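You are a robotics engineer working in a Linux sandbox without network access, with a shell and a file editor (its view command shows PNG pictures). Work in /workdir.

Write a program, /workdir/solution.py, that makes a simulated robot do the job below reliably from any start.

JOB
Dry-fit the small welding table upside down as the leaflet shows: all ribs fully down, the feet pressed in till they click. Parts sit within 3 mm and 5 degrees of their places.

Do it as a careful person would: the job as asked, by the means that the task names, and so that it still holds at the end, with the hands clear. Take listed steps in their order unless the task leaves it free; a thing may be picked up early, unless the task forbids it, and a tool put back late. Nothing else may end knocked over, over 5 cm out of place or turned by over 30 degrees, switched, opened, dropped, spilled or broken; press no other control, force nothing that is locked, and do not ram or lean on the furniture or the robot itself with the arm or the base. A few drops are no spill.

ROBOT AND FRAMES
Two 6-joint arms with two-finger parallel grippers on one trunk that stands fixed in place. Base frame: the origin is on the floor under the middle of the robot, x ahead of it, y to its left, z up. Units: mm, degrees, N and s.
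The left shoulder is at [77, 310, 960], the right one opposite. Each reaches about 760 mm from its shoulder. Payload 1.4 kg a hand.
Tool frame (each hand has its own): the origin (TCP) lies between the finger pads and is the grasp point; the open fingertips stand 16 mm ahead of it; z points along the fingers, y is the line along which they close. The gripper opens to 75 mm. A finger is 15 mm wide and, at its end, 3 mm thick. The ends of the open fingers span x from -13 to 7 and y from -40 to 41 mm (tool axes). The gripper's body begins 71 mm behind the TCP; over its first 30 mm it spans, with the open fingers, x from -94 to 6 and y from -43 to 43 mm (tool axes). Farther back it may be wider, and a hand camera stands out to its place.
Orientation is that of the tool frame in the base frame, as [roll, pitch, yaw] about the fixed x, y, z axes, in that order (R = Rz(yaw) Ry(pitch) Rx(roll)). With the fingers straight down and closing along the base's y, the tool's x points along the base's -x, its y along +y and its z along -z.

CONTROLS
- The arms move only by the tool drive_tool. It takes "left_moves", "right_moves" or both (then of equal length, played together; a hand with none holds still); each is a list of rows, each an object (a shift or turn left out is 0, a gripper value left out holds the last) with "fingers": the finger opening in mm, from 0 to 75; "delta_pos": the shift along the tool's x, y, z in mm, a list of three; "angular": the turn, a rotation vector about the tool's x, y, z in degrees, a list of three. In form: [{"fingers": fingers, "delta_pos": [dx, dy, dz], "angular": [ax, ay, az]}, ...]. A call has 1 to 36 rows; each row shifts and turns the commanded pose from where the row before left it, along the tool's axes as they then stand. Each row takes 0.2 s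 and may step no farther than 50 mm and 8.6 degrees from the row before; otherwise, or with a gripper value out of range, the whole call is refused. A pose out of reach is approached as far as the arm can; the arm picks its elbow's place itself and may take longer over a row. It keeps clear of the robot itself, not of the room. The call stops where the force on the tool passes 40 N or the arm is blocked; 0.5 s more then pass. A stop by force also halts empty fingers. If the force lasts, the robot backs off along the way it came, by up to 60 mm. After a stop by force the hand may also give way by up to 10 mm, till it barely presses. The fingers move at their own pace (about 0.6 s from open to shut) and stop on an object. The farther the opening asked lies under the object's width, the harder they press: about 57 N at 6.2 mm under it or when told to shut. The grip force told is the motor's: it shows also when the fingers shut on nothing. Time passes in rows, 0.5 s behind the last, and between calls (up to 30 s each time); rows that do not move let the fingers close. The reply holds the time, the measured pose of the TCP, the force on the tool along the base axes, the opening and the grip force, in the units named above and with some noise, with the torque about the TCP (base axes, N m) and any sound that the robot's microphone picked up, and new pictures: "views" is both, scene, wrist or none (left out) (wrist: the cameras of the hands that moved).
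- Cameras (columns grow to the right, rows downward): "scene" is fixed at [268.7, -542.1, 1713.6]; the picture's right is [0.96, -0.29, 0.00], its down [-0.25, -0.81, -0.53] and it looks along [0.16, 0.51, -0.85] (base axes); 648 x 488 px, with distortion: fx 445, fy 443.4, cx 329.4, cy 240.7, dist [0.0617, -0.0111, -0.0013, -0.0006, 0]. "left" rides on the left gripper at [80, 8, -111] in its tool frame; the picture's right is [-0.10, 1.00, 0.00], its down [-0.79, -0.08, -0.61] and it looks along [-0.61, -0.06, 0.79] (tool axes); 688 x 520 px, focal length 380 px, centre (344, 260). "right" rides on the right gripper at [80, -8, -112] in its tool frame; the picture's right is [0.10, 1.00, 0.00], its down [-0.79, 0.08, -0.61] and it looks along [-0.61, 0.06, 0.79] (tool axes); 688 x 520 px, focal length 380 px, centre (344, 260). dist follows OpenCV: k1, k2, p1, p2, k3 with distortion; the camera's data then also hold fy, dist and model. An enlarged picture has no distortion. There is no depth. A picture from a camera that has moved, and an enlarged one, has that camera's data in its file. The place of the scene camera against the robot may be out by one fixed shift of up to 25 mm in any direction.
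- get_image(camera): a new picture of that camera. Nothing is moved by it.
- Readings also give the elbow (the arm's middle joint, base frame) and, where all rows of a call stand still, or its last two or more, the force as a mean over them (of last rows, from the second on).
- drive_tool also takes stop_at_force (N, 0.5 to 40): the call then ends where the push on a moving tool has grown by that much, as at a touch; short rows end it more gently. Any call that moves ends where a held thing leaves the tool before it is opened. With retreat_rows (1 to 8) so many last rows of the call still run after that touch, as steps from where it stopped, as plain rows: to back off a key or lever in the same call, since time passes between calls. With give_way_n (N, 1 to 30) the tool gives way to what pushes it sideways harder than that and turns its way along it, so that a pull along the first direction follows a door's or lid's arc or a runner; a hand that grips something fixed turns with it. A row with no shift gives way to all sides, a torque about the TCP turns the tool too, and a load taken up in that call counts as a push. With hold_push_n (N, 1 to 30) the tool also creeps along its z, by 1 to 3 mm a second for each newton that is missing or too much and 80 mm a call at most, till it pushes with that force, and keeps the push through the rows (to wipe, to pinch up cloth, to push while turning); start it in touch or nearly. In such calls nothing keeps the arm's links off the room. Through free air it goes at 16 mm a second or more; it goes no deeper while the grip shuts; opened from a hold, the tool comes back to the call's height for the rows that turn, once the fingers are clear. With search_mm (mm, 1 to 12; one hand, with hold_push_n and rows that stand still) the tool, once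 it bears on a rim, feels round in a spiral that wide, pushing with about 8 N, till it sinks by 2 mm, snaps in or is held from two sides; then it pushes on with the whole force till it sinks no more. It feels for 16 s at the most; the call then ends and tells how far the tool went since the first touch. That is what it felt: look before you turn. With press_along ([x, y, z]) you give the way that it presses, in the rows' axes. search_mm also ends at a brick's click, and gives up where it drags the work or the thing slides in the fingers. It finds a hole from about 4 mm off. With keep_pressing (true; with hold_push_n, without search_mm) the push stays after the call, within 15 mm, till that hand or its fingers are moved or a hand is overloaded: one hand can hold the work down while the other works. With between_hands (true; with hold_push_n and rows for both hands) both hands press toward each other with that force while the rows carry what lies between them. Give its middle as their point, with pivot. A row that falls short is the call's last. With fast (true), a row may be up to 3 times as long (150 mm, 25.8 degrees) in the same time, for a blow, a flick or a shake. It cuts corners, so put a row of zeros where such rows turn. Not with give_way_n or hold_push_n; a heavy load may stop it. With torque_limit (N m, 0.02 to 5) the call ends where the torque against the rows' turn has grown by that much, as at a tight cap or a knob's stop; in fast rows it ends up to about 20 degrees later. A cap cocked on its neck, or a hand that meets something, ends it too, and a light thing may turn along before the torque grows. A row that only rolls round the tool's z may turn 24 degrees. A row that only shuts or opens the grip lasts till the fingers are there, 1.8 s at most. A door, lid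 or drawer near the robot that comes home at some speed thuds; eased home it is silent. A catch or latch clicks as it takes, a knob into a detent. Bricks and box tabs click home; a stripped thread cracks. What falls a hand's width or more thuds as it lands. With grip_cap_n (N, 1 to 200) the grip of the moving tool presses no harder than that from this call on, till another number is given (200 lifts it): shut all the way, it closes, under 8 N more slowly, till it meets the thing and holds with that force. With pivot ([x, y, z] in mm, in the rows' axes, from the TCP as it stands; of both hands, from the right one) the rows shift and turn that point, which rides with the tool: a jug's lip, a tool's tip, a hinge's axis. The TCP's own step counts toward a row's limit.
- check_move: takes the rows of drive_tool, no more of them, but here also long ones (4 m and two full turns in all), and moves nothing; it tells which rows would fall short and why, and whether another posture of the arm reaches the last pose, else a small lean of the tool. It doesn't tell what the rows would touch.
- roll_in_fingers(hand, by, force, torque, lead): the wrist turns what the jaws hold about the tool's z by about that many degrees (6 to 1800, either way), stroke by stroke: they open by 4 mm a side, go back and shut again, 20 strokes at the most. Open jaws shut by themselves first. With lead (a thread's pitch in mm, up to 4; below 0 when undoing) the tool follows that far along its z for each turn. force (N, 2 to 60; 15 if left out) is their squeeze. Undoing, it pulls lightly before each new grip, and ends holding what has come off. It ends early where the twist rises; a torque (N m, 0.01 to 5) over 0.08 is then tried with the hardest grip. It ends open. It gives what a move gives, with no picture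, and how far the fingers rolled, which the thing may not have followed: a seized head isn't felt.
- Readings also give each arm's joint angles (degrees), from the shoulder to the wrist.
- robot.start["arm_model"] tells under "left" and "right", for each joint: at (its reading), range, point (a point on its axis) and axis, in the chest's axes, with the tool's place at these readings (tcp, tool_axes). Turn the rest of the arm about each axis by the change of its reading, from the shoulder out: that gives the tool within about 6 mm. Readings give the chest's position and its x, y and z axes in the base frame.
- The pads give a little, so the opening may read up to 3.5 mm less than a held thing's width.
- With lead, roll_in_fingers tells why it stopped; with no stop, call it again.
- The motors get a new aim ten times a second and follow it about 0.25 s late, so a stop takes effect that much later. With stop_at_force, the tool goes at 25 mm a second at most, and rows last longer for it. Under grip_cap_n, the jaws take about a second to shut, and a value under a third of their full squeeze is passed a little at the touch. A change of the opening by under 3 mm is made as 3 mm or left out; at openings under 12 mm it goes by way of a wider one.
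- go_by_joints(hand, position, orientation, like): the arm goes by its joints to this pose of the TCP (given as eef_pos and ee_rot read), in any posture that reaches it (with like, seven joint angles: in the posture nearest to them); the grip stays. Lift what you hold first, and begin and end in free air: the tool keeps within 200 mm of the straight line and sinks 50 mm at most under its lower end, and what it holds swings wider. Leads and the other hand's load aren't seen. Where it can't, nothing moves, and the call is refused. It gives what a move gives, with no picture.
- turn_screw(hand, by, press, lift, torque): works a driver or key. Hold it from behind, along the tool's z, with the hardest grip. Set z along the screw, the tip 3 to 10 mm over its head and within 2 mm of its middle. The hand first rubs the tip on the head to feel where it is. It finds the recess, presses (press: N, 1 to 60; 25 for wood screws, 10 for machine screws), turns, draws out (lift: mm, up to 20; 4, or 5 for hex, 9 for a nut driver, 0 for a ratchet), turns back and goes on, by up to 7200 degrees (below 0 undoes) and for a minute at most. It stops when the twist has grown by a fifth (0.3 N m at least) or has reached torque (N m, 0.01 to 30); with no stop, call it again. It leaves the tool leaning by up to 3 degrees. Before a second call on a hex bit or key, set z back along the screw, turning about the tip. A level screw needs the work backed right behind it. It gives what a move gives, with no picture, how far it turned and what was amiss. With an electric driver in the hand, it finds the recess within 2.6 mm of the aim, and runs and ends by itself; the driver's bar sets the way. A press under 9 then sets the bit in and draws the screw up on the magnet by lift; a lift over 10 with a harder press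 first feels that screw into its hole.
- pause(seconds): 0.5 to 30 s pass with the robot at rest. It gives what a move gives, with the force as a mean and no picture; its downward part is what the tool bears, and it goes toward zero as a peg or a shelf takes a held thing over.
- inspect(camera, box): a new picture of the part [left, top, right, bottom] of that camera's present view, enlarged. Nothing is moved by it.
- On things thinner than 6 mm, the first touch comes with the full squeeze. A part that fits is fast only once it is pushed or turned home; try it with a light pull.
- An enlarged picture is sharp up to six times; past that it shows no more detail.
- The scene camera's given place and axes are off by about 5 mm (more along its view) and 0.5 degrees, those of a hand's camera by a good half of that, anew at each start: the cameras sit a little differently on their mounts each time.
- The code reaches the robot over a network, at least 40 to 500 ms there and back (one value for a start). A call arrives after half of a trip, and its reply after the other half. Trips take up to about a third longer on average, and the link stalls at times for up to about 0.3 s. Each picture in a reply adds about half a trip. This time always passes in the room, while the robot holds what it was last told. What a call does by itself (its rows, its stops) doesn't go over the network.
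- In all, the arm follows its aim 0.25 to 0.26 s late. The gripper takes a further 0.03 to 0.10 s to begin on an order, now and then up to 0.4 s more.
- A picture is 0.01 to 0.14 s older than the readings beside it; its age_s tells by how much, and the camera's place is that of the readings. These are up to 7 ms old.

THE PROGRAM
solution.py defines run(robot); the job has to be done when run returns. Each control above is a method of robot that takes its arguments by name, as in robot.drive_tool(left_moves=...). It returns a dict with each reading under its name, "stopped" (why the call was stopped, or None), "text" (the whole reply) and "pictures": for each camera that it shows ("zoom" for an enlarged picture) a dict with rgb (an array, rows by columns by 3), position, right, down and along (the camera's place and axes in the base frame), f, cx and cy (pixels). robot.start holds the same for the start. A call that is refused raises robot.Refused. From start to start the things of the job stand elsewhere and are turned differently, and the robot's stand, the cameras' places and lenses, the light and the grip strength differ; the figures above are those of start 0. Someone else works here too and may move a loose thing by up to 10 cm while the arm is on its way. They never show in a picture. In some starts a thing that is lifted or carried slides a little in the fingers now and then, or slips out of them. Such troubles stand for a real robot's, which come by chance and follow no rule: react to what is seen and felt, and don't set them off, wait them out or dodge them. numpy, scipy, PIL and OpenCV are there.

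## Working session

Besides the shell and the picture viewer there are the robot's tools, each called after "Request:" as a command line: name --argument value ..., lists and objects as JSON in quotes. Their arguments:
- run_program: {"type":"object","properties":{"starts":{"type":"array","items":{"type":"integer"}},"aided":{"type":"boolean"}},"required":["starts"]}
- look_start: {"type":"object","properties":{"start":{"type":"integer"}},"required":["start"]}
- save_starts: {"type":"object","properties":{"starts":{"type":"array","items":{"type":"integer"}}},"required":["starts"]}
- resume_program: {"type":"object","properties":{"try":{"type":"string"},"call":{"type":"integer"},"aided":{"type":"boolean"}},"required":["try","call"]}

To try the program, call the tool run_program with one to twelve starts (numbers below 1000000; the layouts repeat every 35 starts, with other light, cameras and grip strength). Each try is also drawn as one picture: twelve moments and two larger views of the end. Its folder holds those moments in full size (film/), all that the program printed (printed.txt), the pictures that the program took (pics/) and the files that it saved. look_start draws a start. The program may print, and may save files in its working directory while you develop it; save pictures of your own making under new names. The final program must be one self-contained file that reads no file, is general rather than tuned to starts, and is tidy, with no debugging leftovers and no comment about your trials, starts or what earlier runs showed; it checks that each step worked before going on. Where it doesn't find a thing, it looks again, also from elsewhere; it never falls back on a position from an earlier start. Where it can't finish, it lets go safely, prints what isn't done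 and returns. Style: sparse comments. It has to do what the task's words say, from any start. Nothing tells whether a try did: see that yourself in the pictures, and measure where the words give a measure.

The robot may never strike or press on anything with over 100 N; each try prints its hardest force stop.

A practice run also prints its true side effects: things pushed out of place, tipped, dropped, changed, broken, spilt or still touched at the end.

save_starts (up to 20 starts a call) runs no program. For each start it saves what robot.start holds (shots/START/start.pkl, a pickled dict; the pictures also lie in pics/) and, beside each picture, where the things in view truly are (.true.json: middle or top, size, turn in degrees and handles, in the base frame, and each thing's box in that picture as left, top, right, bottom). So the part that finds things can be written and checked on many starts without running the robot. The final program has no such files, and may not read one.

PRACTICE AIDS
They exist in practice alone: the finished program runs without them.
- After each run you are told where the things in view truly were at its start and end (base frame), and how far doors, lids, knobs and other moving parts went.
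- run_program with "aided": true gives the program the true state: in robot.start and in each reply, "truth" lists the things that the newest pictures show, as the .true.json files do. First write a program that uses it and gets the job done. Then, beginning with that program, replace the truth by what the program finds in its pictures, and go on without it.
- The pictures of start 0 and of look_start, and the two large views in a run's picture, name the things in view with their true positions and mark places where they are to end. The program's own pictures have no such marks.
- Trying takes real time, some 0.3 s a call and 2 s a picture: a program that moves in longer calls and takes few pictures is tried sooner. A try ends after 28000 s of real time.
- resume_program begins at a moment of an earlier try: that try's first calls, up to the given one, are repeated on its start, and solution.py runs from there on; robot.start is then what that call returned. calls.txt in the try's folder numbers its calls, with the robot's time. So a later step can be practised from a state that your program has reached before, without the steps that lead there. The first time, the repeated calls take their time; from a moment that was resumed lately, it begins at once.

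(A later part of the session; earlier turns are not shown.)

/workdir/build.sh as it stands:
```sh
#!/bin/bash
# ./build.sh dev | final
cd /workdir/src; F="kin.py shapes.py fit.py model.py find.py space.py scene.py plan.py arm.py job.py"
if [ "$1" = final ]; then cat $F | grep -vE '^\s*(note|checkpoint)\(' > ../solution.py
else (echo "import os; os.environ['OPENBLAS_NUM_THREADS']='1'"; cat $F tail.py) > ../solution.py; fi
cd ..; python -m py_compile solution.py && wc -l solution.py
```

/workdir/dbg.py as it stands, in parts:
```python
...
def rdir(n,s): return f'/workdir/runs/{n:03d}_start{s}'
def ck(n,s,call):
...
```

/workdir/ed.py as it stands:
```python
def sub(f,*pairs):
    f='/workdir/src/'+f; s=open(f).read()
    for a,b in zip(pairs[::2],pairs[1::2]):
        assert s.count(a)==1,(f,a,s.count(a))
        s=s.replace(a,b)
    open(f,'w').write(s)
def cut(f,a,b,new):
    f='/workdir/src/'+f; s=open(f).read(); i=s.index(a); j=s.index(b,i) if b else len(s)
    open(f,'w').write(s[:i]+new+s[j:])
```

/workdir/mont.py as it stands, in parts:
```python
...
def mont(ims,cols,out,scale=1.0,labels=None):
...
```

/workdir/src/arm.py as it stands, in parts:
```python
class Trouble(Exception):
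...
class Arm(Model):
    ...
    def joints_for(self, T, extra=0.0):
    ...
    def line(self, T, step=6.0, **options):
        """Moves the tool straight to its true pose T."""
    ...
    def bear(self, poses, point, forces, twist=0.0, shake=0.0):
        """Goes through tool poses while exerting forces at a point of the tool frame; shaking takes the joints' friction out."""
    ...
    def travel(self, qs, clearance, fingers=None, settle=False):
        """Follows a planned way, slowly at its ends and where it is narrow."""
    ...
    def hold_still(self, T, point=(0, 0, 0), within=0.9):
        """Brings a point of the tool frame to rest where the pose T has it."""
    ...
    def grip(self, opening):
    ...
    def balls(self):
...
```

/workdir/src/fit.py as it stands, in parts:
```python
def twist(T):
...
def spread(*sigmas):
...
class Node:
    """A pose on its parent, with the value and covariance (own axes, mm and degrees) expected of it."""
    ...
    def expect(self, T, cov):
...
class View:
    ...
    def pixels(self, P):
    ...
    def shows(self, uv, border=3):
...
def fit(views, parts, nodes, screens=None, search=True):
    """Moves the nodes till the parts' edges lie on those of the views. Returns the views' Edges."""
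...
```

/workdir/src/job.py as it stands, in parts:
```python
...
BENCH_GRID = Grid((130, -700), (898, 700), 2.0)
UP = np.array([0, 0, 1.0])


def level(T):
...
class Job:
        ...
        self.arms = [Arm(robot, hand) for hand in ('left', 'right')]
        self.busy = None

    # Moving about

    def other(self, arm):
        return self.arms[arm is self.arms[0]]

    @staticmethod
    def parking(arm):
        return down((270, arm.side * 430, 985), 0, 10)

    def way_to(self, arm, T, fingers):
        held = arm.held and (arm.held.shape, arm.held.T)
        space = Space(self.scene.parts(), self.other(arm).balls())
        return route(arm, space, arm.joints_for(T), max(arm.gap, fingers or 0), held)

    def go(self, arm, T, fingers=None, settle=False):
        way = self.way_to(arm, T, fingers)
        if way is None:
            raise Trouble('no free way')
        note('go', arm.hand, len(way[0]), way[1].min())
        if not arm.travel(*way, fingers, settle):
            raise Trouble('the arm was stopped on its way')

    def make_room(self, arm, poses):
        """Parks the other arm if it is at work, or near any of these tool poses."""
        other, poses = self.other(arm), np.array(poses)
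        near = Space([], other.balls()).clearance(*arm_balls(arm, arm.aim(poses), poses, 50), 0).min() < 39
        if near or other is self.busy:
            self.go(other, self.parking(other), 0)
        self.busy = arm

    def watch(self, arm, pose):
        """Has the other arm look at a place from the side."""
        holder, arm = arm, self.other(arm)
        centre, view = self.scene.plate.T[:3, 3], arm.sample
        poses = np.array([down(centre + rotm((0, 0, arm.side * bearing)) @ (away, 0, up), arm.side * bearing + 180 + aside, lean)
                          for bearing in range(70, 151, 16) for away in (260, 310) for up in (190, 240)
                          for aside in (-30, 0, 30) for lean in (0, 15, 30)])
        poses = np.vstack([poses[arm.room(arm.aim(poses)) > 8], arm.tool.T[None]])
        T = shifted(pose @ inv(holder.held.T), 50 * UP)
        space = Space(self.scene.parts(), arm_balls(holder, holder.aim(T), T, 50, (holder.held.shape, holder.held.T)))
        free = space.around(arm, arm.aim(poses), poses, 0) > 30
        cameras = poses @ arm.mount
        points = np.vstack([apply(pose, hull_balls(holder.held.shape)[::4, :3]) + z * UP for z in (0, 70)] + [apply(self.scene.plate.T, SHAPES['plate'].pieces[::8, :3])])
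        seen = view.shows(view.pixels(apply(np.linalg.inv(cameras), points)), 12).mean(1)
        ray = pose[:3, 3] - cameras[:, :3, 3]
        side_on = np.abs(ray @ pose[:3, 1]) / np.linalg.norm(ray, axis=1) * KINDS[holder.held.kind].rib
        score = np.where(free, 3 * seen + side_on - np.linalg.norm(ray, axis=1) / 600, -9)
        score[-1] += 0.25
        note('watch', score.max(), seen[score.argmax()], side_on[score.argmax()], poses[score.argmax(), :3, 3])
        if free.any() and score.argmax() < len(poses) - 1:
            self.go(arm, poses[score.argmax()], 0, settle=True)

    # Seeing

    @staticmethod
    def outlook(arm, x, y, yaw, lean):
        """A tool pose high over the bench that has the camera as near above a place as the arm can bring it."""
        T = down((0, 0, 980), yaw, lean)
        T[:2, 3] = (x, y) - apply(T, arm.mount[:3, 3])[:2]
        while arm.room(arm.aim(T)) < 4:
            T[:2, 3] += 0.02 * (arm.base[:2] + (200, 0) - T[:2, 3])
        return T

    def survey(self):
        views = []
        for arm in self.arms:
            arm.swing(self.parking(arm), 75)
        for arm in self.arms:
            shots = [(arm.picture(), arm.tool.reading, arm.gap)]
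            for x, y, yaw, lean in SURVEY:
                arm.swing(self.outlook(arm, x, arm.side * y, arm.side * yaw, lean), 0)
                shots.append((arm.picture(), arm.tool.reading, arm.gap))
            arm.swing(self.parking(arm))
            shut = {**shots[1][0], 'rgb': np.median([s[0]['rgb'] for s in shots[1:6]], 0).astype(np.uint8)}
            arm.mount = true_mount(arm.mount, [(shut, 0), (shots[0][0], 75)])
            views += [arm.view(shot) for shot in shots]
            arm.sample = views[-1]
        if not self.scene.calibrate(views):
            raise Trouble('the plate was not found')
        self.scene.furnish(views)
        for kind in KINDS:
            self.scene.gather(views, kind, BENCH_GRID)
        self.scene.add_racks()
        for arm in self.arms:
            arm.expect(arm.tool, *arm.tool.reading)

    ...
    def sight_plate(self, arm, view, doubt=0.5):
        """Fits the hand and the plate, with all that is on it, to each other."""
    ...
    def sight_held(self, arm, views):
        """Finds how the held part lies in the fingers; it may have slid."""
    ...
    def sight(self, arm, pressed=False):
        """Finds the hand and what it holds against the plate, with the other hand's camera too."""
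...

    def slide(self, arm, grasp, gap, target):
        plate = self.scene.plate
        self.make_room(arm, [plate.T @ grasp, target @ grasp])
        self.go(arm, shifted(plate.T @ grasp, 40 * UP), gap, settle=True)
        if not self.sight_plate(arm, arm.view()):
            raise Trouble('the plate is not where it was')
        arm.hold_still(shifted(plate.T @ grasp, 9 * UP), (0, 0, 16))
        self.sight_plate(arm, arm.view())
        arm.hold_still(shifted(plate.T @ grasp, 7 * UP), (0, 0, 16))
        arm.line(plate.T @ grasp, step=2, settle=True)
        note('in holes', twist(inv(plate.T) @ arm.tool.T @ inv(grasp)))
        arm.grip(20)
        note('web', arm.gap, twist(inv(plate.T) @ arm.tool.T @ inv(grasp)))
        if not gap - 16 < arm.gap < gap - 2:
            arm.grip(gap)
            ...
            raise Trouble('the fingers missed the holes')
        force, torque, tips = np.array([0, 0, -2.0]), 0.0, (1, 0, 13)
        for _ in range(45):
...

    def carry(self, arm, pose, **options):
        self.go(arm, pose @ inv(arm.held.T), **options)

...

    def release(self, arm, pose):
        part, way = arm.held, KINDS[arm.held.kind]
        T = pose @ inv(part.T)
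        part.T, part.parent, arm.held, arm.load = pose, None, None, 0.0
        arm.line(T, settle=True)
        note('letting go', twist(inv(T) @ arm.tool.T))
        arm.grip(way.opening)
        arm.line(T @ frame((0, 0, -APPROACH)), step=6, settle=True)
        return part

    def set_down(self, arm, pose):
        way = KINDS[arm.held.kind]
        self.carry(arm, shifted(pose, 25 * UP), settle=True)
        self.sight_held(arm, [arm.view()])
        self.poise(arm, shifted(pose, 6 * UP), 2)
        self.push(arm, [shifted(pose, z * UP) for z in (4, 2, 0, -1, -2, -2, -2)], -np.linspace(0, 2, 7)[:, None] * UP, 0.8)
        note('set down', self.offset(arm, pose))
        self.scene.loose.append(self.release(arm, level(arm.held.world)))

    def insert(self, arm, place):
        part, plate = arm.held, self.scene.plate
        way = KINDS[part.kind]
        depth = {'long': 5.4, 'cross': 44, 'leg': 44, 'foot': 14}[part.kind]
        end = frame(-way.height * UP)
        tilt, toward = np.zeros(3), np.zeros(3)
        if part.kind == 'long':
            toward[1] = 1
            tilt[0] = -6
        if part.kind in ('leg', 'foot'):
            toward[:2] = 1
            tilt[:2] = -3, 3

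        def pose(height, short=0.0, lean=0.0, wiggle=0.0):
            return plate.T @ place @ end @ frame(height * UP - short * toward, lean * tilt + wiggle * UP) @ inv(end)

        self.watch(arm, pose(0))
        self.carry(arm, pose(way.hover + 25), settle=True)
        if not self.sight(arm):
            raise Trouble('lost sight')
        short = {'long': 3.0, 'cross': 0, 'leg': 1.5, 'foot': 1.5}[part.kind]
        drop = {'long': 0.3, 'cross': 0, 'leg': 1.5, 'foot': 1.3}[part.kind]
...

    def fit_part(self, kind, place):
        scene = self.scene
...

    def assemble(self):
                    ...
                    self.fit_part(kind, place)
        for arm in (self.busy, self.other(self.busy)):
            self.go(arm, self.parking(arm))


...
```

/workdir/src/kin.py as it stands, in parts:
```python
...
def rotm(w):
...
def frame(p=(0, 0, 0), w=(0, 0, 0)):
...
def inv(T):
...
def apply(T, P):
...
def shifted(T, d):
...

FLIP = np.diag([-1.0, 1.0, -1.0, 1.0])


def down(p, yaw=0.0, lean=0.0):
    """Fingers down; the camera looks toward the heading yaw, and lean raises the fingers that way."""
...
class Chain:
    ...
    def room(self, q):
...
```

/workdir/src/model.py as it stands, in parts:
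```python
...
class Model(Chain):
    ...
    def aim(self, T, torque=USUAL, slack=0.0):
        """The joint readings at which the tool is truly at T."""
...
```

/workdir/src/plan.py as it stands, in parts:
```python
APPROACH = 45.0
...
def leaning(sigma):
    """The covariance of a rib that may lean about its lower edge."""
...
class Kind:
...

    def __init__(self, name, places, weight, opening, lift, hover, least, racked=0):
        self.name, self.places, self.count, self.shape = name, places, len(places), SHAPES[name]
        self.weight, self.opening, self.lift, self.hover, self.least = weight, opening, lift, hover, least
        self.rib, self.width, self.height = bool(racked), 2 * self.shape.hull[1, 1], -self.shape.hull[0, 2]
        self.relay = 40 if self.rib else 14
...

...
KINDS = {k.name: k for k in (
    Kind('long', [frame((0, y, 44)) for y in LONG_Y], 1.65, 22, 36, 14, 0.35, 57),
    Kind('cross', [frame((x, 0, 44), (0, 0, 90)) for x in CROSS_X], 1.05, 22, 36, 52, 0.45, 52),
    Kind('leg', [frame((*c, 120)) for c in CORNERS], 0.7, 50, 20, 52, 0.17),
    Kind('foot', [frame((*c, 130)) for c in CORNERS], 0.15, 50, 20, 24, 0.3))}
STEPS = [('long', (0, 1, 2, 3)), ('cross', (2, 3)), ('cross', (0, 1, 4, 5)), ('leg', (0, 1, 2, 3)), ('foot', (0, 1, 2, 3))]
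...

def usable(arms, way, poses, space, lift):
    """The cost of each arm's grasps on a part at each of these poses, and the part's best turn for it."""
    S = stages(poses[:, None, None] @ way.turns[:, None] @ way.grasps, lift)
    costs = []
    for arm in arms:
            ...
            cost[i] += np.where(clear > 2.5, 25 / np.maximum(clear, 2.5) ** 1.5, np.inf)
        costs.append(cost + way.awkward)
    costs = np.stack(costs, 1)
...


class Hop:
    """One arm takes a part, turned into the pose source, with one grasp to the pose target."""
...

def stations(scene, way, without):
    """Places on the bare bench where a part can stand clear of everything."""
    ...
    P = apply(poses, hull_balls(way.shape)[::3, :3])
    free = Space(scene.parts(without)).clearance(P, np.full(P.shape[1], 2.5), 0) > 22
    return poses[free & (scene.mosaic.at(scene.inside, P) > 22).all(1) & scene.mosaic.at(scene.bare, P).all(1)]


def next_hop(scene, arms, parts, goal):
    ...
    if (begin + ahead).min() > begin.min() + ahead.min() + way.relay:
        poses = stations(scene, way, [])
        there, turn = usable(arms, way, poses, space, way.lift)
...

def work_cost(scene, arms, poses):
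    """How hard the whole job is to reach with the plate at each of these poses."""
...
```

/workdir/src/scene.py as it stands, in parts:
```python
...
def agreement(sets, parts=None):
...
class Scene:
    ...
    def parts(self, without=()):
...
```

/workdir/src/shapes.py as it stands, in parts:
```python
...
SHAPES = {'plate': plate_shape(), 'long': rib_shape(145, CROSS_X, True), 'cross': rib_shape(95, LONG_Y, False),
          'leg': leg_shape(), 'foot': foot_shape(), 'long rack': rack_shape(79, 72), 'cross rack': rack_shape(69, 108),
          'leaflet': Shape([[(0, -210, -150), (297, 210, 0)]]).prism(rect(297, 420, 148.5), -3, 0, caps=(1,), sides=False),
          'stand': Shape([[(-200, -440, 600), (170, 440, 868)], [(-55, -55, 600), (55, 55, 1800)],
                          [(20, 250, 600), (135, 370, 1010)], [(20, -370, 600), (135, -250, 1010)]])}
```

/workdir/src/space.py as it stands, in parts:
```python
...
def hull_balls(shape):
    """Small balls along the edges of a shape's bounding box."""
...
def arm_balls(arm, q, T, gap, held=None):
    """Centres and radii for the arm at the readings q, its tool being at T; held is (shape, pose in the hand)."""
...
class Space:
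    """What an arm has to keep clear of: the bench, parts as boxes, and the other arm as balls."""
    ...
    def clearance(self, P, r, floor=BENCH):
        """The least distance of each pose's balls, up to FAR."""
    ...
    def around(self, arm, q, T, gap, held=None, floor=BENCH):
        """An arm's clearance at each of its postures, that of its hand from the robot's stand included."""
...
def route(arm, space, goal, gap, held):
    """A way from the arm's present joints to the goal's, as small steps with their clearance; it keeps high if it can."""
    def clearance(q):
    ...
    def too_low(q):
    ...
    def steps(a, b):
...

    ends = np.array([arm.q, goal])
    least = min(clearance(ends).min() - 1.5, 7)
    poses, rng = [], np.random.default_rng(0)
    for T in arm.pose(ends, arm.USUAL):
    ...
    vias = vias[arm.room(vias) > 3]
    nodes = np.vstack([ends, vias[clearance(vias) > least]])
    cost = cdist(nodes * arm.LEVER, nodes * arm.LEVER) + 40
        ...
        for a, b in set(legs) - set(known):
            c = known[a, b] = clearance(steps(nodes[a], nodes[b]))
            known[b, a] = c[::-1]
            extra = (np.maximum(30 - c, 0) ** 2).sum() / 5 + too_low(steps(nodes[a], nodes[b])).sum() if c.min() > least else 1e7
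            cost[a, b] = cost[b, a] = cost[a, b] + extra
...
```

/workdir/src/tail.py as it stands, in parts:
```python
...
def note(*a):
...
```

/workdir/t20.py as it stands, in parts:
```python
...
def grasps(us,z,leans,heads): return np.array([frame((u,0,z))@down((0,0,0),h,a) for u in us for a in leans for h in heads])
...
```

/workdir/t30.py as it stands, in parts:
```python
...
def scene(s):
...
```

View /workdir/runs/023_start25/film.png

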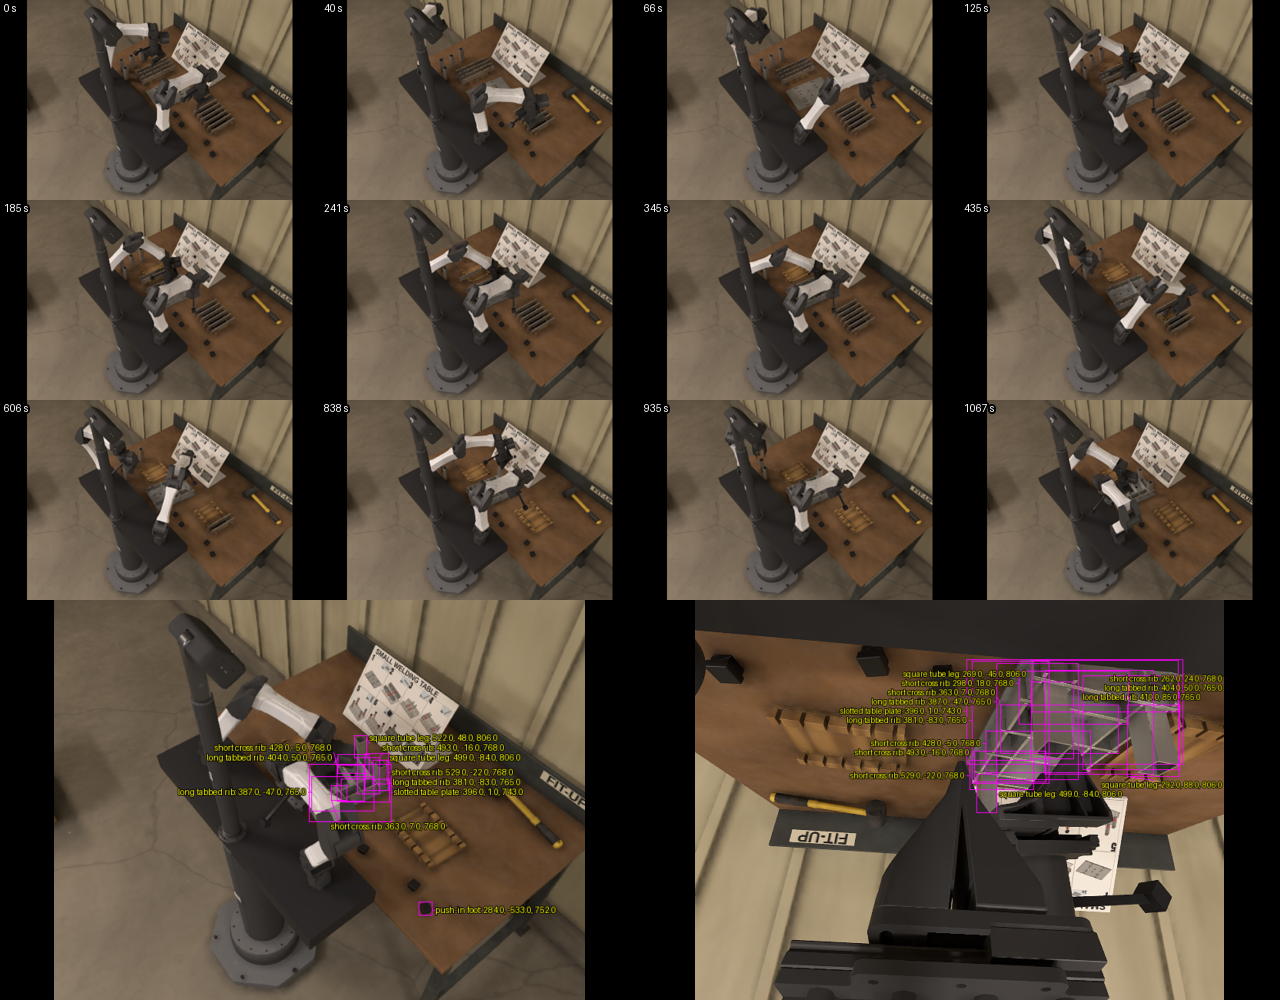

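```bash
cd /workdir && cat > t38.py <<'E'
from dbg import *
j=ck(23,25,430); L,R=j.arms
print(R.q.round(),L.q.round(),R.tool.T[:3,3],L.tool.T[:3,3])
g=R.joints_for(j.parking(R)); qs=np.linspace(R.q,g,20); T=R.pose(qs,R.USUAL)
print(Space(j.scene.parts()).clearance(*arm_balls(R,qs,T,0)).round())
print(Space([],L.balls()).clearance(*arm_balls(R,qs,T,0)).round())
print(Space([]).around(R,qs,T,0).round())
for p in j.scene.loose: print(p.kind,p.T[:3,3].round())
E
python t38.py
```

```text
[ 79. -27. 124.  79.  30.  76.] [-61.  32.  79.  63.   5.  38.] [ 119.38 -149.48  985.12] [262.18 -38.25 896.39]
[40. 40. 40. 40. 40. 40. 40. 40. 40. 40. 40. 40. 40. 40. 40. 40. 40. 40. 40. 40.]
[ 40.  40.  26.   8.  -9. -21. -24. -17. -15.  -5.  10.  28.  40.  40.  40.  40.  40.  40.  40.  40.]
[40. 40. 40. 40. 40. 40. 40. 40. 40. 40. 40. 40. 40. 40. 40. 40. 40. 40. 40. 40.]
foot [ 314. -452.  766.]
foot [ 294. -169.  766.]
foot [ 275. -254.  767.]
foot [ 286. -531.  766.]
```

```bash
cd /workdir && python - <<'E'
from ed import *
cut('space.py',"    ends = np.array([arm.q, goal])","    poses, rng =",'''    def passable(q, clear):
        """Near its ends a way may be as narrow as they are."""
        return clear > np.minimum((at_ends - 1.5 + 0.1 * cdist(q * arm.LEVER, ends * arm.LEVER)).min(1), 7)

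    ends = np.array([arm.q, goal])
    at_ends = clearance(ends)
    if at_ends[1] < 0 or arm.room(goal) < 0.5:
        return None
''')
sub('space.py',"vias[clearance(vias) > least]","vias[passable(vias, clearance(vias))]",
"""            c = known[a, b] = clearance(steps(nodes[a], nodes[b]))
""","""            q = steps(nodes[a], nodes[b])
            c = known[a, b] = clearance(q)
""","too_low(steps(nodes[a], nodes[b])).sum() if c.min() > least else 1e7","too_low(q).sum() if passable(q, c).all() else 1e7")
sub('plan.py','''    def __init__(self, name, places, weight, opening, lift, hover, least, racked=0):
''','''    def __init__(self, name, places, weight, opening, lift, depth, short, tilt, least, racked=0):
''','''        self.weight, self.opening, self.lift, self.hover, self.least = weight, opening, lift, hover, least
''','''        self.weight, self.opening, self.lift, self.depth, self.hover, self.least = weight, opening, lift, depth, depth + 9, least
        self.short, self.tilt = np.r_[short, 0], np.r_[tilt, 0]
''',"1.65, 22, 36, 14, 0.35, 57","1.65, 22, 36, 5.4, (0, 3), (-6, 0), 0.35, 57","1.05, 22, 36, 52, 0.45, 52","1.05, 22, 36, 44, (0, 0), (0, 0), 0.45, 52",
"0.7, 50, 20, 52, 0.17","0.7, 50, 20, 44, (1.5, 1.5), (-3, 3), 0.17","0.15, 50, 20, 24, 0.3","0.15, 50, 20, 14, (1.3, 1.3), (-3, 3), 0.3",
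'''def usable(arms, way, poses, space, lift):
''','''def usable(arms, way, poses, space, lift, grasps=None):
''',"@ way.grasps, lift)\n    costs","@ (way.grasps if grasps is None else grasps), lift)\n    costs","costs.append(cost + way.awkward)","costs.append(cost + (way.awkward if grasps is None else 0))",
"def stations(scene, way, without):","def stations(scene, way):","Space(scene.parts(without)).clearance(P, np.full","Space(scene.parts()).clearance(P, np.full","stations(scene, way, [])","stations(scene, way)",
'''def work_cost(''','''def hop_aside(scene, arms, part):
    """The easiest hop that takes a part to some station."""
    way = KINDS[part.kind]
    poses = stations(scene, way)
    begin, first = usable(arms, way, part.T[None], Space(scene.parts([part])), way.lift)
    there, turn = usable(arms, way, poses, Space(scene.parts()), way.lift)
    s, a, g = np.unravel_index((begin + there).argmin(), there.shape)
    if np.isfinite((begin + there).min()):
        return Hop(0, arms[a], part, part.T @ way.turns[first[0, a, g]], way.grasps[g], poses[s] @ way.turns[turn[s, a, g]], False)


def station_for(scene, arm):
    """Where an arm can best set down what it holds."""
    way = KINDS[arm.held.kind]
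    poses = stations(scene, way)
    cost, turn = (x.ravel() for x in usable([arm], way, poses, Space(scene.parts()), way.lift, inv(arm.held.T)[None]))
    if np.isfinite(cost.min()):
        return poses[cost.argmin()] @ way.turns[turn[cost.argmin()]]


def work_cost(''')
cut('job.py',"    @staticmethod\n    def parking","    # Seeing",'''    @staticmethod
    def parking(arm):
        return down((270, arm.side * 430, 1005), 0, 10)

    def reach(self, arm, T, fingers=None, settle=False):
        """Takes the tool to a pose if there is a free way."""
        held = arm.held and (arm.held.shape, arm.held.T)
        way = route(arm, Space(self.scene.parts(), self.other(arm).balls()), arm.joints_for(T), max(arm.gap, fingers or 0), held)
        note('go', arm.hand, way and len(way[0]), way and way[1].min())
        if way and not arm.travel(*way, fingers, settle):
            raise Trouble('the arm was stopped on its way')
        return bool(way)

    def park(self, arm):
        """The other arm may have to go first."""
        for each in (arm, self.other(arm), arm):
            if self.reach(each, self.parking(each), None if each.held else 0) and each is arm:
                return
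        raise Trouble('no free way')

    def go(self, arm, T, fingers=None, settle=False):
        if not self.reach(arm, T, fingers, settle):
            self.park(self.other(arm))
            if not self.reach(arm, T, fingers, settle):
                raise Trouble('no free way')

    def make_room(self, arm, poses):
        """Parks the other arm if it is at work, or near any of these tool poses."""
        other, poses = self.other(arm), np.array(poses)
        balls = arm_balls(arm, arm.aim(poses), poses, 50, arm.held and (arm.held.shape, arm.held.T))
        if other is self.busy or Space([], other.balls()).clearance(*balls, 0).min() < 25:
            self.park(other)
        self.busy = arm

    def watch(self, holder, pose):
        """Has the other arm look from the side at the place that a held part is going to."""
        arm = self.other(holder)
        centre, view = self.scene.plate.T[:3, 3], arm.sample
        poses = np.array([down(centre + rotm((0, 0, arm.side * bearing)) @ (away, 0, up), arm.side * bearing + 180 + aside, lean)
                          for bearing in range(70, 151, 16) for away in (260, 310) for up in (190, 240)
                          for aside in (-30, 0, 30) for lean in (0, 15, 30)])
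        poses = np.vstack([poses[arm.room(arm.aim(poses)) > 8], arm.tool.T[None]])
        free = np.ones(len(poses), bool)
        for T in (holder.tool.T, pose @ inv(holder.held.T)):
            space = Space(self.scene.parts(), arm_balls(holder, holder.aim(T), T, 50, (holder.held.shape, holder.held.T)))
            free &= space.around(arm, arm.aim(poses), poses, 0) > 30
        cameras = poses @ arm.mount
        points = [apply(pose, hull_balls(holder.held.shape)[::4, :3]) + z * UP for z in (0, 70)]
        points = np.vstack(points + [apply(self.scene.plate.T, SHAPES['plate'].pieces[::8, :3])])
        seen = view.shows(view.pixels(apply(np.linalg.inv(cameras), points)), 12).mean(1)
        ray = pose[:3, 3] - cameras[:, :3, 3]
        side_on = np.abs(ray @ pose[:3, 1]) / np.linalg.norm(ray, axis=1) * KINDS[holder.held.kind].rib
        score = np.where(free, 3 * seen + side_on - np.linalg.norm(ray, axis=1) / 600, -9)
        score[-1] += 0.25
        for i in np.argsort(-score)[:4]:
            note('watch', score[i], seen[i], side_on[i], poses[i, :3, 3])
            if i == len(poses) - 1 or free[i] and self.reach(arm, poses[i], 0, settle=True):
                break

''')
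cut('job.py',"    def slide(self","        force, torque, tips =",'''    def grip_plate(self, arm, grasp, gap):
        """Sets the fingertips into two holes and pinches the web between them."""
        plate, tips = self.scene.plate, (1, 0, 13)
        for _ in range(4):
            arm.hold_still(shifted(plate.T @ grasp, 9 * UP), tips)
            self.sight_plate(arm, arm.view())
            T = plate.T @ grasp
            arm.hold_still(shifted(T, 7 * UP), tips, 0.6)
            arm.line(T, step=2, settle=True)
            note('in holes', twist(inv(plate.T) @ arm.tool.T @ inv(grasp)))
            if (apply(arm.tool.T, tips) - apply(T, tips))[2] > 1.3:
                arm.bear(np.array([T] * 17), tips, circling(17, 2) - 2 * UP, 0, 0.8)
                note('circled', twist(inv(plate.T) @ arm.tool.T @ inv(grasp)))
            arm.bear(np.array([T] * 3), tips, -2 * UP)
            arm.grip(20)
            note('web', arm.gap, twist(inv(plate.T) @ arm.tool.T @ inv(grasp)))
            if gap - 16 < arm.gap < gap - 2:
                return
            arm.grip(gap - 3)
            arm.line(shifted(T, 15 * UP), step=3)
            arm.grip(gap)
        arm.line(shifted(T, 40 * UP))
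        raise Trouble('the fingers missed the holes')

    def slide(self, arm, grasp, gap, target):
        plate = self.scene.plate
        self.make_room(arm, [plate.T @ grasp, target @ grasp])
        self.go(arm, shifted(plate.T @ grasp, 40 * UP), gap, settle=True)
        if not self.sight_plate(arm, arm.view()):
            raise Trouble('the plate is not where it was')
        self.grip_plate(arm, grasp, gap)
''')
cut('job.py',"    def carry(self","    def fit_part(",'''    def release(self, arm, pose):
        part, way = arm.held, KINDS[arm.held.kind]
        T = pose @ inv(part.T)
        part.T, part.parent, arm.held, arm.load = pose, None, None, 0.0
        arm.line(T, settle=True)
        note('letting go', twist(inv(T) @ arm.tool.T))
        arm.grip(way.opening)
        arm.line(T @ frame((0, 0, -APPROACH)), step=6, settle=True)
        return part

    def set_down(self, arm, pose):
        seat = Seat(arm, Node(np.eye(4)), pose)
        self.go(arm, seat.tool(25), settle=True)
        self.sight_held(arm, [arm.view()])
        seat.land()
        self.scene.loose.append(self.release(arm, level(arm.held.world)))

    def insert(self, arm, place):
        part, plate, way = arm.held, self.scene.plate, KINDS[arm.held.kind]
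        seat = Seat(arm, plate, place)
        self.make_room(arm, [seat.tool(0), seat.tool(way.hover + 20)])
        self.go(arm, seat.tool(way.hover + 20), settle=True)
        self.watch(arm, seat.pose(0))
        if not self.sight(arm):
            raise Trouble('lost sight')
        for attempt in range(4):
            seat.poise(1.5)
            self.sight(arm)
            seat.poise(0.8)
            seat.enter()
            seat.lower(9 if part.kind == 'foot' else 2.5)
            self.sight(arm, pressed=True)
            note('seen', seat.offset())
            if seat.offset()[2] < (10 if part.kind == 'foot' else 2.6):
                break
            seat.back_out()
        else:
            raise Trouble('it does not go in')
        if part.kind == 'foot':
            seat.press()
        self.release(arm, seat.pose(0))
        part.parent = plate
        part.expect(place, spread(0.4, 0.4, 2, 0.6, 0.6, 0.4) + leaning(5) * (part.kind == 'long'))
        view = arm.view()
        self.scene.fixed.append(part)
        self.sight_plate(arm, view)
        self.scene.fitted.append(self.scene.fixed.pop())
        sets = fit([view], [part], [part], self.scene.parts())
        note('check', agreement(sets), twist(inv(place) @ part.T), sets)
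        part.T = place

''')
sub('job.py',"""        for arm in (self.busy, self.other(self.busy)):
            self.go(arm, self.parking(arm))
""","""        for arm in self.arms:
            self.park(arm)
""","UP = np.array([0, 0, 1.0])\n","")
sub('kin.py',"FLIP = np.diag([-1.0, 1.0, -1.0, 1.0])\n","FLIP = np.diag([-1.0, 1.0, -1.0, 1.0])\nUP = np.array([0, 0, 1.0])\n")
open('src/arm.py','a').write('''

def circling(count, force):
    """Level forces that go round in eight rows, swelling and fading."""
    angle = np.arange(count) * np.pi / 4
    return np.c_[np.cos(angle), np.sin(angle), 0 * angle] * force * np.abs(np.sin(np.linspace(0, np.pi, count)))[:, None] ** 0.5


class Seat:
    """Leads a held part into its place on a base."""

    def __init__(self, arm, base, place):
        self.arm, self.base, self.way = arm, base, KINDS[arm.held.kind]
        self.end = frame(-self.way.height * UP)
        self.place = place @ self.end

    def pose(self, height, short=0.0, lean=0.0, wiggle=0.0):
        """The part with its lower end that high, short of its place and leaning by shares of the usual, and turned."""
        return self.base.T @ self.place @ frame(height * UP - short * self.way.short, lean * self.way.tilt + wiggle * UP) @ inv(self.end)

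    def tool(self, *pose):
        return self.pose(*pose) @ inv(self.arm.held.T)

    def offset(self):
        """Where the part's lower end is against its place, and how it is turned."""
        return twist(inv(self.base.T @ self.place) @ self.arm.held.world @ self.end)

    def push(self, poses, forces, shake=1.0):
        tip = (self.arm.held.T @ self.end)[:3, 3]
        return self.arm.bear(np.array([self.tool(*pose) for pose in poses]), tip, forces @ self.pose(0)[:3, :3].T, 0, shake)

    def poise(self, within):
        self.arm.hold_still(self.tool(self.way.depth + 4, 1, 1), (self.arm.held.T @ self.end)[:3, 3], within)
        note('poised', self.offset())

    def land(self):
        self.arm.hold_still(self.tool(6), (self.arm.held.T @ self.end)[:3, 3], 2)
        self.push([(z,) for z in (4, 2, 0, -1, -2, -2, -2, -2)], -np.outer([0, 0, 0, 0, 0.5, 1, 1.5, 1.5], UP), 0.8)
        note('set down', self.offset())

    def enter(self):
        """A tilted part is set on the rim short of its place, pushed till its low edge meets the far side, and righted."""
        depth, short = self.way.depth, self.way.short
        if not short.any():
            self.push([(depth + z,) for z in (2, 1, 0, -1, -2, -3, -4, -6, -8, -10, -10)], np.zeros(3), 0.7)
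            note('landed', self.offset())
            return
        self.push([(depth + z, 1, 1) for z in (3, 2, 1, 0, -1, -1, -1, -1, -1)], -np.outer([0] * 5 + [0.5, 1.5, 2.5, 3], UP), 0.7)
        note('landed', self.offset())
        side = np.sign(short)
        self.push([(depth - 1, 0, 1, self.way.rib * np.sin(k * np.pi / 3)) for k in range(14)], np.outer(np.minimum(np.arange(1, 15) / 9, 1) * 2.6, side) - 3 * UP)
        note('pushed', self.offset())
        top = min(self.offset()[2], depth - 2)
        self.push([(max(top - 3 * k, 0), 0, 1 - k) for k in np.minimum(np.arange(13) / 6, 1)], np.outer(np.maximum(np.linspace(2.6, -1.3, 13), 0), side) - 2.5 * UP)
        note('upright', self.offset())

    def lower(self, enough):
        """Lets the part down, and works it round where it sticks."""
        height, stuck = self.offset()[2], 0
        while height > enough and stuck < 3:
            if stuck:
                self.push([(max(height - 5, 0), 0, 0, np.sin(k * 1.2)) for k in range(17)], circling(17, 1.5 + stuck) - 3 * UP)
            else:
                self.push([(max(height - 3 * k, -1),) for k in range(1, 6)], -3 * UP)
            before, height = height, self.offset()[2]
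            stuck = stuck + 1 if before - height < 2 else 0
            note('lowered', self.offset(), self.arm.text.count('click'))

    def back_out(self):
        height = self.offset()[2]
        self.push([(z,) for z in np.linspace(height, self.way.depth + 4, 4 + max(int((self.way.depth - height) / 4), 0))], np.zeros(3))

    def press(self):
        for force in (6, 10, 14, 18, 22, 26, 30):
            self.push([(0,)] * 4, -force * UP, 0)
            note('press', force, self.offset(), self.arm.force, self.arm.text.count('click'))
            if 'click' in self.arm.text:
                break
        self.push([(0,)] * 5, -np.outer(np.linspace(force, 0, 5), UP), 0)
''')
E
./build.sh dev;  echo '{"resume":"/workdir/runs/023_start25/ck/430.pkl","exec":""}' > conf.json
```

```text
1775 solution.py
```

Request:
resume_program --try "023_start25" --call 430

```text
start 25: the program ran to its end; ended at 1254 s after 76 calls; force stops 0; side effects: none; picture: runs/024_start25/film.png
truly, at the start (base frame, mm): slotted table plate middle [396.0, 1.0, 743.0], turned -10.0 degrees; long tabbed rib middle [437.0, 278.0, 773.0], turned -6.0 degrees; long tabbed rib middle [434.0, 242.0, 773.0], turned -6.0 degrees; long tabbed rib middle [430.0, 207.0, 773.0], turned -6.0 degrees; long tabbed rib middle [426.0, 171.0, 773.0], turned -6.0 degrees; short cross rib middle [488.0, -256.0, 770.0], turned -6.0 degrees; short cross rib middle [484.0, -292.0, 770.0], turned -6.0 degrees; short cross rib middle [481.0, -328.0, 770.0], turned -6.0 degrees; short cross rib middle [477.0, -364.0, 770.0], turned -6.0 degrees; short cross rib middle [474.0, -400.0, 770.0], turned -6.0 degrees; short cross rib middle [470.0, -436.0, 770.0], turned -6.0 degrees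; square tube leg middle [336.0, 386.0, 800.0], turned 89.0 degrees; square tube leg middle [252.0, 397.0, 800.0], turned 62.0 degrees; square tube leg middle [436.0, 402.0, 800.0], turned -97.0 degrees; square tube leg middle [230.0, 310.0, 800.0], turned 15.0 degrees; push-in foot middle [284.0, -533.0, 752.0], turned -20.0 degrees
truly, at the end (base frame, mm): slotted table plate middle [396.0, 1.0, 743.0], turned -10.0 degrees; long tabbed rib middle [411.0, 85.0, 765.0], turned -10.0 degrees; long tabbed rib middle [405.0, 50.0, 765.0], turned -10.0 degrees; long tabbed rib middle [382.0, -82.0, 765.0], turned -10.0 degrees; long tabbed rib middle [388.0, -47.0, 765.0], turned -10.0 degrees; short cross rib middle [529.0, -21.0, 768.0], turned 80.0 degrees; short cross rib middle [494.0, -15.0, 768.0], turned 80.0 degrees; short cross rib middle [429.0, -4.0, 768.0], turned 80.0 degrees; short cross rib middle [363.0, 7.0, 768.0], turned 80.0 degrees; short cross rib middle [298.0, 18.0, 768.0], turned 80.0 degrees; short cross rib middle [263.0, 24.0, 768.0], turned 80.0 degrees; square tube leg middle [500.0, -85.0, 806.0], turned -9.0 degrees; square tube leg middle [292.0, 87.0, 806.0], turned -10.0 degrees; square tube leg middle [523.0, 47.0, 806.0], turned -100.0 degrees; square tube leg middle [269.0, -45.0, 806.0], turned -11.0 degrees; push-in foot middle [500.0, -85.0, 866.0], turned 82.0 degrees
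   raise Trouble('not there')
<run_path>.Trouble: not there
```

```bash
cd /workdir && W=200 ./L 24 25 '.' 2000 | grep -vE ' (go|plate|letting|at grasp|  still|watch)|^ ' | head -70
```

```text
430 0 HOP foot left True 5.12 [274.9 -254.2 767.0] [513.3 53.6 876.0] [-6.1 -35.0]
435 1088 spot foot 0.91 11.00 [-0.6 -1.2 0.3 -0.0 0.0 1.2] #139
438 1099 gripped 28.90 [-2.1 -0.2 -3.1 -0.0 0.4 0.0]
444 1116 held foot 0.87 18.10 [0.3 -0.3 -0.8 -0.0 0.6 0.0] [0.6 0.3 0.3 0.7 1.2 1.4] #140 #141
445 1121 poised [-1.3 -1.3 16.2 -3.0 3.1 0.1]
447 1121 held foot 0.69 18.18 [0.0 0.2 0.0 -0.2 0.2 0.1] [0.5 0.3 0.3 0.7 1.3 1.2] #142 #143
447 1121 held foot 0.97 17.68 [-0.8 -0.2 -2.2 0.1 -0.7 -1.4] [1.0 0.3 0.5 0.7 3.2 1.2] #142 #143
448 1125 poised [-1.2 -0.7 16.1 -3.0 3.1 0.1]
449 1127 landed [-3.6 -1.0 10.1 -2.9 3.4 -0.0]
450 1131 pushed [2.3 5.5 7.3 -2.3 2.9 0.1]
451 1134 upright [0.6 -0.8 5.7 0.1 -0.2 -0.0]
453 1134 pressed 0.93 247.38 [1.1 1.0 1.4 0.3 0.1 -0.1] #144
453 1134 held foot 0.85 2.89 [-0.4 -0.0 0.1 0.0 -0.2 -0.1] [1.0 0.3 0.8 0.8 3.2 1.2] #144 #145
453 1134 held foot 0.85 2.89 [-2.3 0.0 0.0 0.0 0.6 0.0] [2.0 0.3 6.0 0.9 7.5 1.3] #144 #145
453 1134 seen [0.6 0.1 3.9 -0.2 -0.1 -0.2]
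454 1136 press 6 [1.0 -0.8 6.4 0.1 -0.3 -0.1] [-1.3 0.7 6.2] 0
455 1137 press 10 [1.7 -1.4 7.1 -0.0 -0.4 -0.3] [-0.2 0.4 12.1] 0
456 1138 press 14 [1.7 -0.6 6.7 0.2 -0.5 -0.2] [-0.8 0.0 17.6] 0
457 1140 press 18 [0.6 -0.2 5.7 0.3 -0.4 -0.2] [0.4 -0.4 21.8] 0
458 1142 REPLY drive_tool stopped in row 4 (left hand): the arm was blocked; the commanded pose is now the measured one left_mean force: [0.26, -1.11, 24.22]|right_mean force: [-0.18, -0.14, -0.39]|le
459 1142 press 22 [0.5 -0.5 4.1 0.3 -0.6 -0.3] [0.8 -0.7 0.0] 0
460 1144 REPLY drive_tool stopped in row 8 (left hand): the arm was blocked; the commanded pose is now the measured one left_mean force: [0.84, -0.83, 27.9]|right_mean force: [-0.24, 0.09, 0.19]|left 
461 1145 press 26 [1.5 -0.2 3.7 0.5 -1.1 -0.6] [-1.3 -0.5 1.1] 0
462 1147 REPLY drive_tool stopped in row 8 (left hand): the arm was blocked; the commanded pose is now the measured one left_mean force: [0.87, 0.01, 32.02]|right_mean force: [0.23, -1.02, 0.48]|left 
463 1148 press 30 [2.1 -0.3 3.7 0.5 -1.2 -0.8] [-0.6 0.6 -0.8] 0
464 1150 REPLY drive_tool stopped in row 8 (left hand): the arm was blocked; the commanded pose is now the measured one left joints allow a turn about the tool's z of: [140.0, -100.0]|stops so far: 4|
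469 1161 check 0.00 0.00 [0.0 0.0 0.0 0.0 0.0 0.0] #146
469 1161 HOP foot right True 3.26 [285.8 -531.3 765.5] [493.2 -79.6 876.0] [-4.0 -24.0]
473 1177 spot foot 0.93 12.45 [0.5 0.5 -0.9 -0.0 -0.0 -1.8] #147
476 1187 gripped 28.90 [-0.4 -2.6 -1.2 -0.2 -0.1 -0.2]
482 1206 held foot 0.92 20.01 [0.3 0.0 -0.3 -0.1 -0.3 -1.2] [0.5 0.3 0.4 0.7 1.2 1.2] #148 #149
483 1210 poised [-1.2 -2.5 17.0 -3.1 3.3 -0.2]
485 1210 held foot 0.87 19.27 [-1.3 -0.3 -0.3 0.1 0.5 -0.6] [0.5 0.2 0.3 0.7 1.3 1.0] #150 #151
486 1214 poised [-1.8 -1.8 18.2 -3.0 3.3 -0.1]
487 1217 landed [-1.8 -1.9 9.4 -3.0 3.4 0.1]
488 1220 pushed [3.8 6.2 5.4 -1.9 2.8 -0.5]
489 1223 upright [0.1 -0.4 3.8 0.1 0.0 -0.3]
491 1223 pressed 0.89 330.02 [0.2 0.3 0.4 0.1 0.2 -0.1] #152
491 1223 held foot 0.86 3.42 [0.1 -0.1 -0.0 -0.0 -0.0 0.0] [0.6 0.2 0.7 0.7 1.4 1.0] #152 #153
491 1223 held foot 0.86 3.42 [0.6 -0.2 0.0 -0.1 -0.2 0.1] [1.7 0.3 6.0 0.9 6.9 1.1] #152 #153
491 1223 seen [0.1 -0.1 3.4 -0.0 0.2 -0.3]
492 1225 press 6 [0.3 -0.5 3.9 0.0 -0.1 -0.4] [0.2 0.4 9.4] 0
493 1227 press 10 [0.5 -0.7 4.1 0.0 -0.1 -0.3] [0.2 -0.2 12.6] 0
494 1228 press 14 [0.0 -1.1 3.3 0.1 -0.2 -0.2] [-0.2 -0.9 15.3] 0
495 1229 press 18 [-0.4 -1.8 3.3 -0.0 -0.2 -0.3] [-0.5 0.2 21.3] 0
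496 1231 press 22 [-1.6 -3.2 2.3 -0.5 0.2 -0.3] [-0.4 -0.2 24.2] 0
497 1232 press 26 [-2.7 -4.2 -1.8 -0.8 0.5 -0.3] [-0.9 0.6 27.6] 0
498 1233 REPLY drive_tool stopped in row 4 (right hand): the arm was blocked; the commanded pose is now the measured one left_mean force: [0.04, -0.15, -0.25]|right_mean force: [-0.28, -0.55, 30.59]|r
499 1234 press 30 [0.9 -0.2 2.3 0.1 -0.3 -0.2] [0.6 0.0 2.1] 0
504 1246 check 0.00 0.00 [0.0 0.0 0.0 0.0 0.0 0.0] #154
504 1246 HOP foot right True 2.90 [313.7 -452.5 765.9] [282.7 88.3 876.0] [-1.5 -12.0]
506 1254 spot foot 0.87 7.70 [0.4 1.6 -0.1 0.0 -0.0 0.0] #155
506 1254 CRASH Traceback (most recent call last):
<run_path>.Trouble: not there
506 1254 END cpu 4.34
```

```bash
cd /workdir && cd runs/024_start25/ov && python ../../../mont.py /workdir/v/m.png 3 0.75 139.jpg 140.jpg 141.jpg 144.jpg 145.jpg 146.jpg 151.jpg 153.jpg 154.jpg; cat /workdir/mont.py; grep -n "press 2" -B0 -A0 ../log.txt | head -0; W=600 /workdir/L 24 25 REPLY 2
```

```text
import sys,cv2,numpy as np
def mont(ims,cols,out,scale=1.0,labels=None):
    ims=[cv2.imread(i) if isinstance(i,str) else i for i in ims]
    ims=[cv2.resize(i,None,fx=scale,fy=scale,interpolation=cv2.INTER_AREA if scale<1 else cv2.INTER_CUBIC) if scale!=1 else i.copy() for i in ims]
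    h=max(i.shape[0] for i in ims); w=max(i.shape[1] for i in ims)
    rows=(len(ims)+cols-1)//cols
    M=np.zeros((rows*h,cols*w,3),np.uint8)
    for k,i in enumerate(ims):
        if i.ndim==2: i=cv2.cvtColor(i,cv2.COLOR_GRAY2BGR)
        if labels: cv2.putText(i,str(labels[k]),(4,16),0,0.55,(0,255,255),1,cv2.LINE_AA)
        M[k//cols*h:k//cols*h+i.shape[0],k%cols*w:k%cols*w+i.shape[1]]=i
    cv2.imwrite(out,M)
if __name__=='__main__':
    fs=sys.argv[4:]
    mont(fs,int(sys.argv[2]),sys.argv[1],float(sys.argv[3]),[f.split('/')[-1][:-4] for f in fs])
464 1150 REPLY drive_tool stopped in row 8 (left hand): the arm was blocked; the commanded pose is now the measured one left joints allow a turn about the tool's z of: [140.0, -100.0]|stops so far: 4|stopped in row 8 (left hand): the arm was blocked; the commanded pose is now the measured one
498 1233 REPLY drive_tool stopped in row 4 (right hand): the arm was blocked; the commanded pose is now the measured one left_mean force: [0.04, -0.15, -0.25]|right_mean force: [-0.28, -0.55, 30.59]|right joints allow a turn about the tool's z of: [80.0, -150.0]|stops so far: 5|stopped in row 4 (right hand): the arm was blocked; the commanded pose is now the measured one
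```

View /workdir/v/m.png

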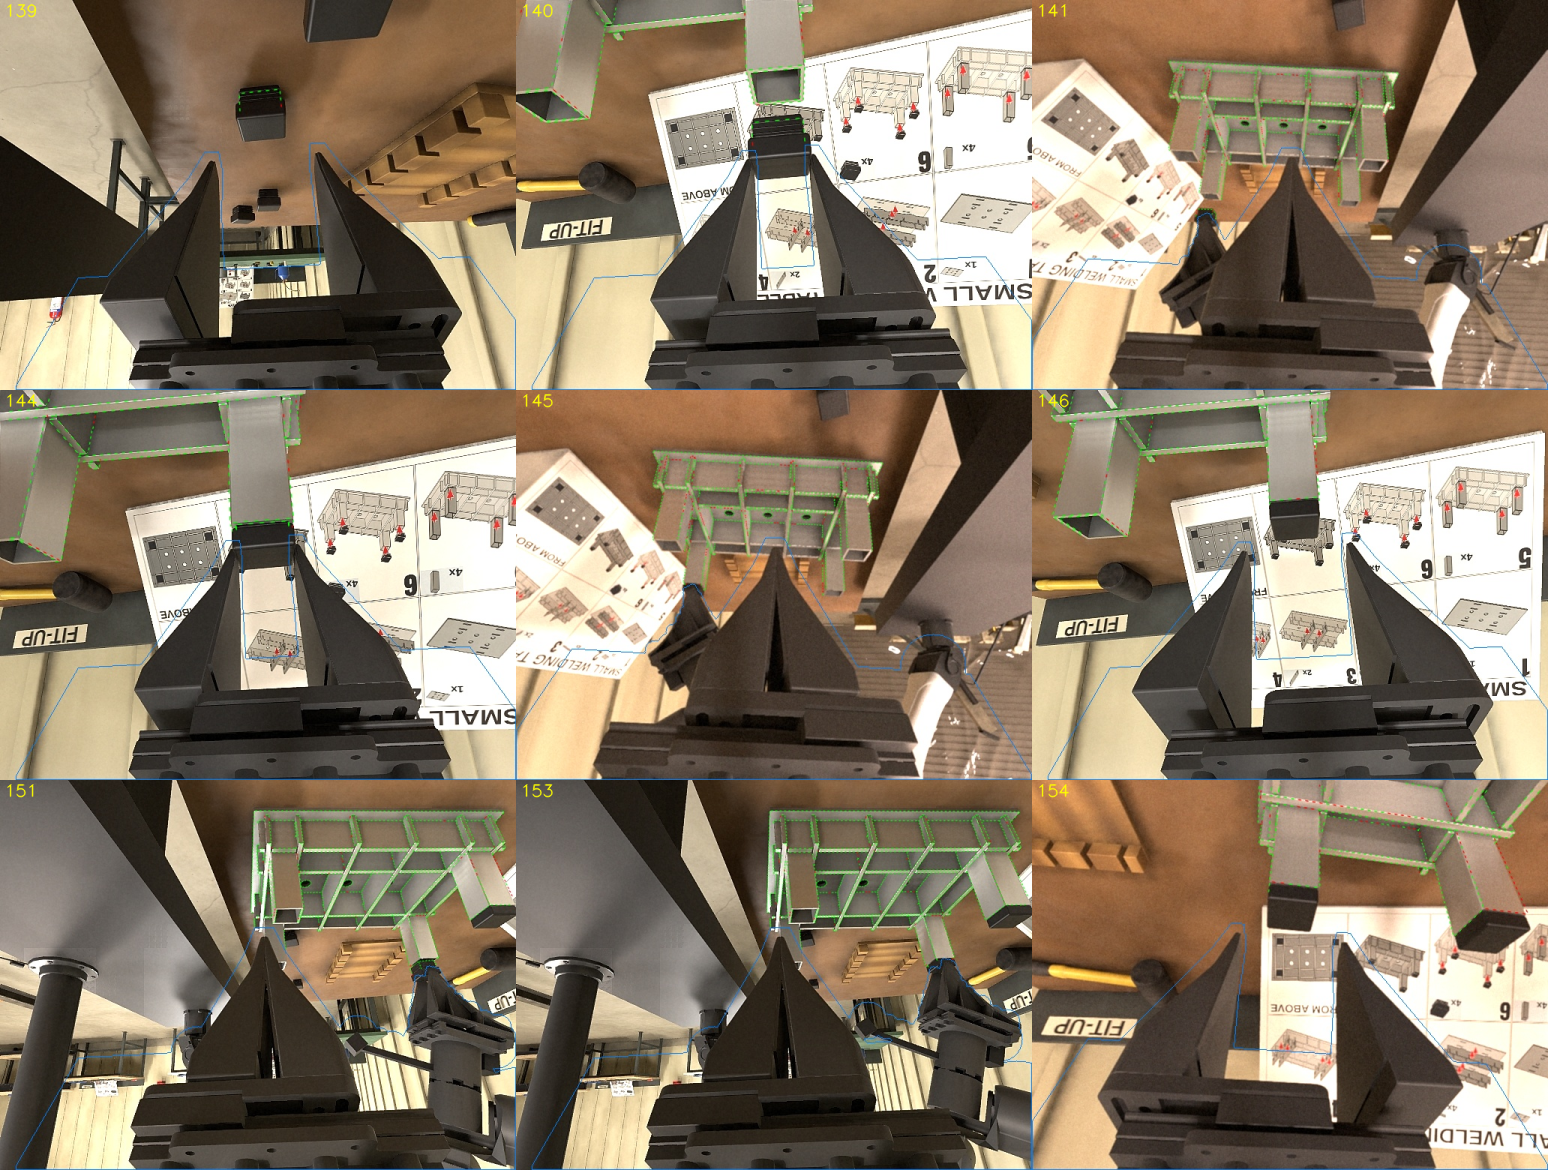

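```bash
cd /workdir && cat > t39.py <<'E'
from dbg import *
from mont import mont
import glob
fs=sorted((f for f in glob.glob(rdir(24,25)+'/pics/*.png')),key=lambda f:int(os.path.basename(f).split('_')[0]))
print(len(fs),[os.path.basename(f) for f in fs[:3]+fs[-20:]])
def crop(f,x,y,w=60,g=3.0):
    im=cv2.imread(f)[y-w:y+w,x-w:x+w].astype(np.float32)/255
    return cv2.resize((np.clip(im**.5*1.3,0,1)*255).astype(np.uint8),None,fx=4,fy=4,interpolation=cv2.INTER_CUBIC)
n=len(fs); k=lambda i: fs[n-1-(155-i)]
mont([crop(k(139),348,152),crop(k(140),350,185),crop(k(144),350,205),crop(k(146),350,172),crop(k(148),345,190),crop(k(154),348,165)],3,'v/m.png')
E
python t39.py
```

```text
18 ['483_left.png', '488_left.png', '497_left.png', '483_left.png', '488_left.png', '497_left.png', '498_right.png', '500_left.png', '501_right.png', '506_left.png', '507_right.png', '524_left.png', '528_right.png', '536_right.png', '537_left.png', '539_right.png', '540_left.png', '546_right.png', '547_left.png', '560_right.png', '562_right.png']
```

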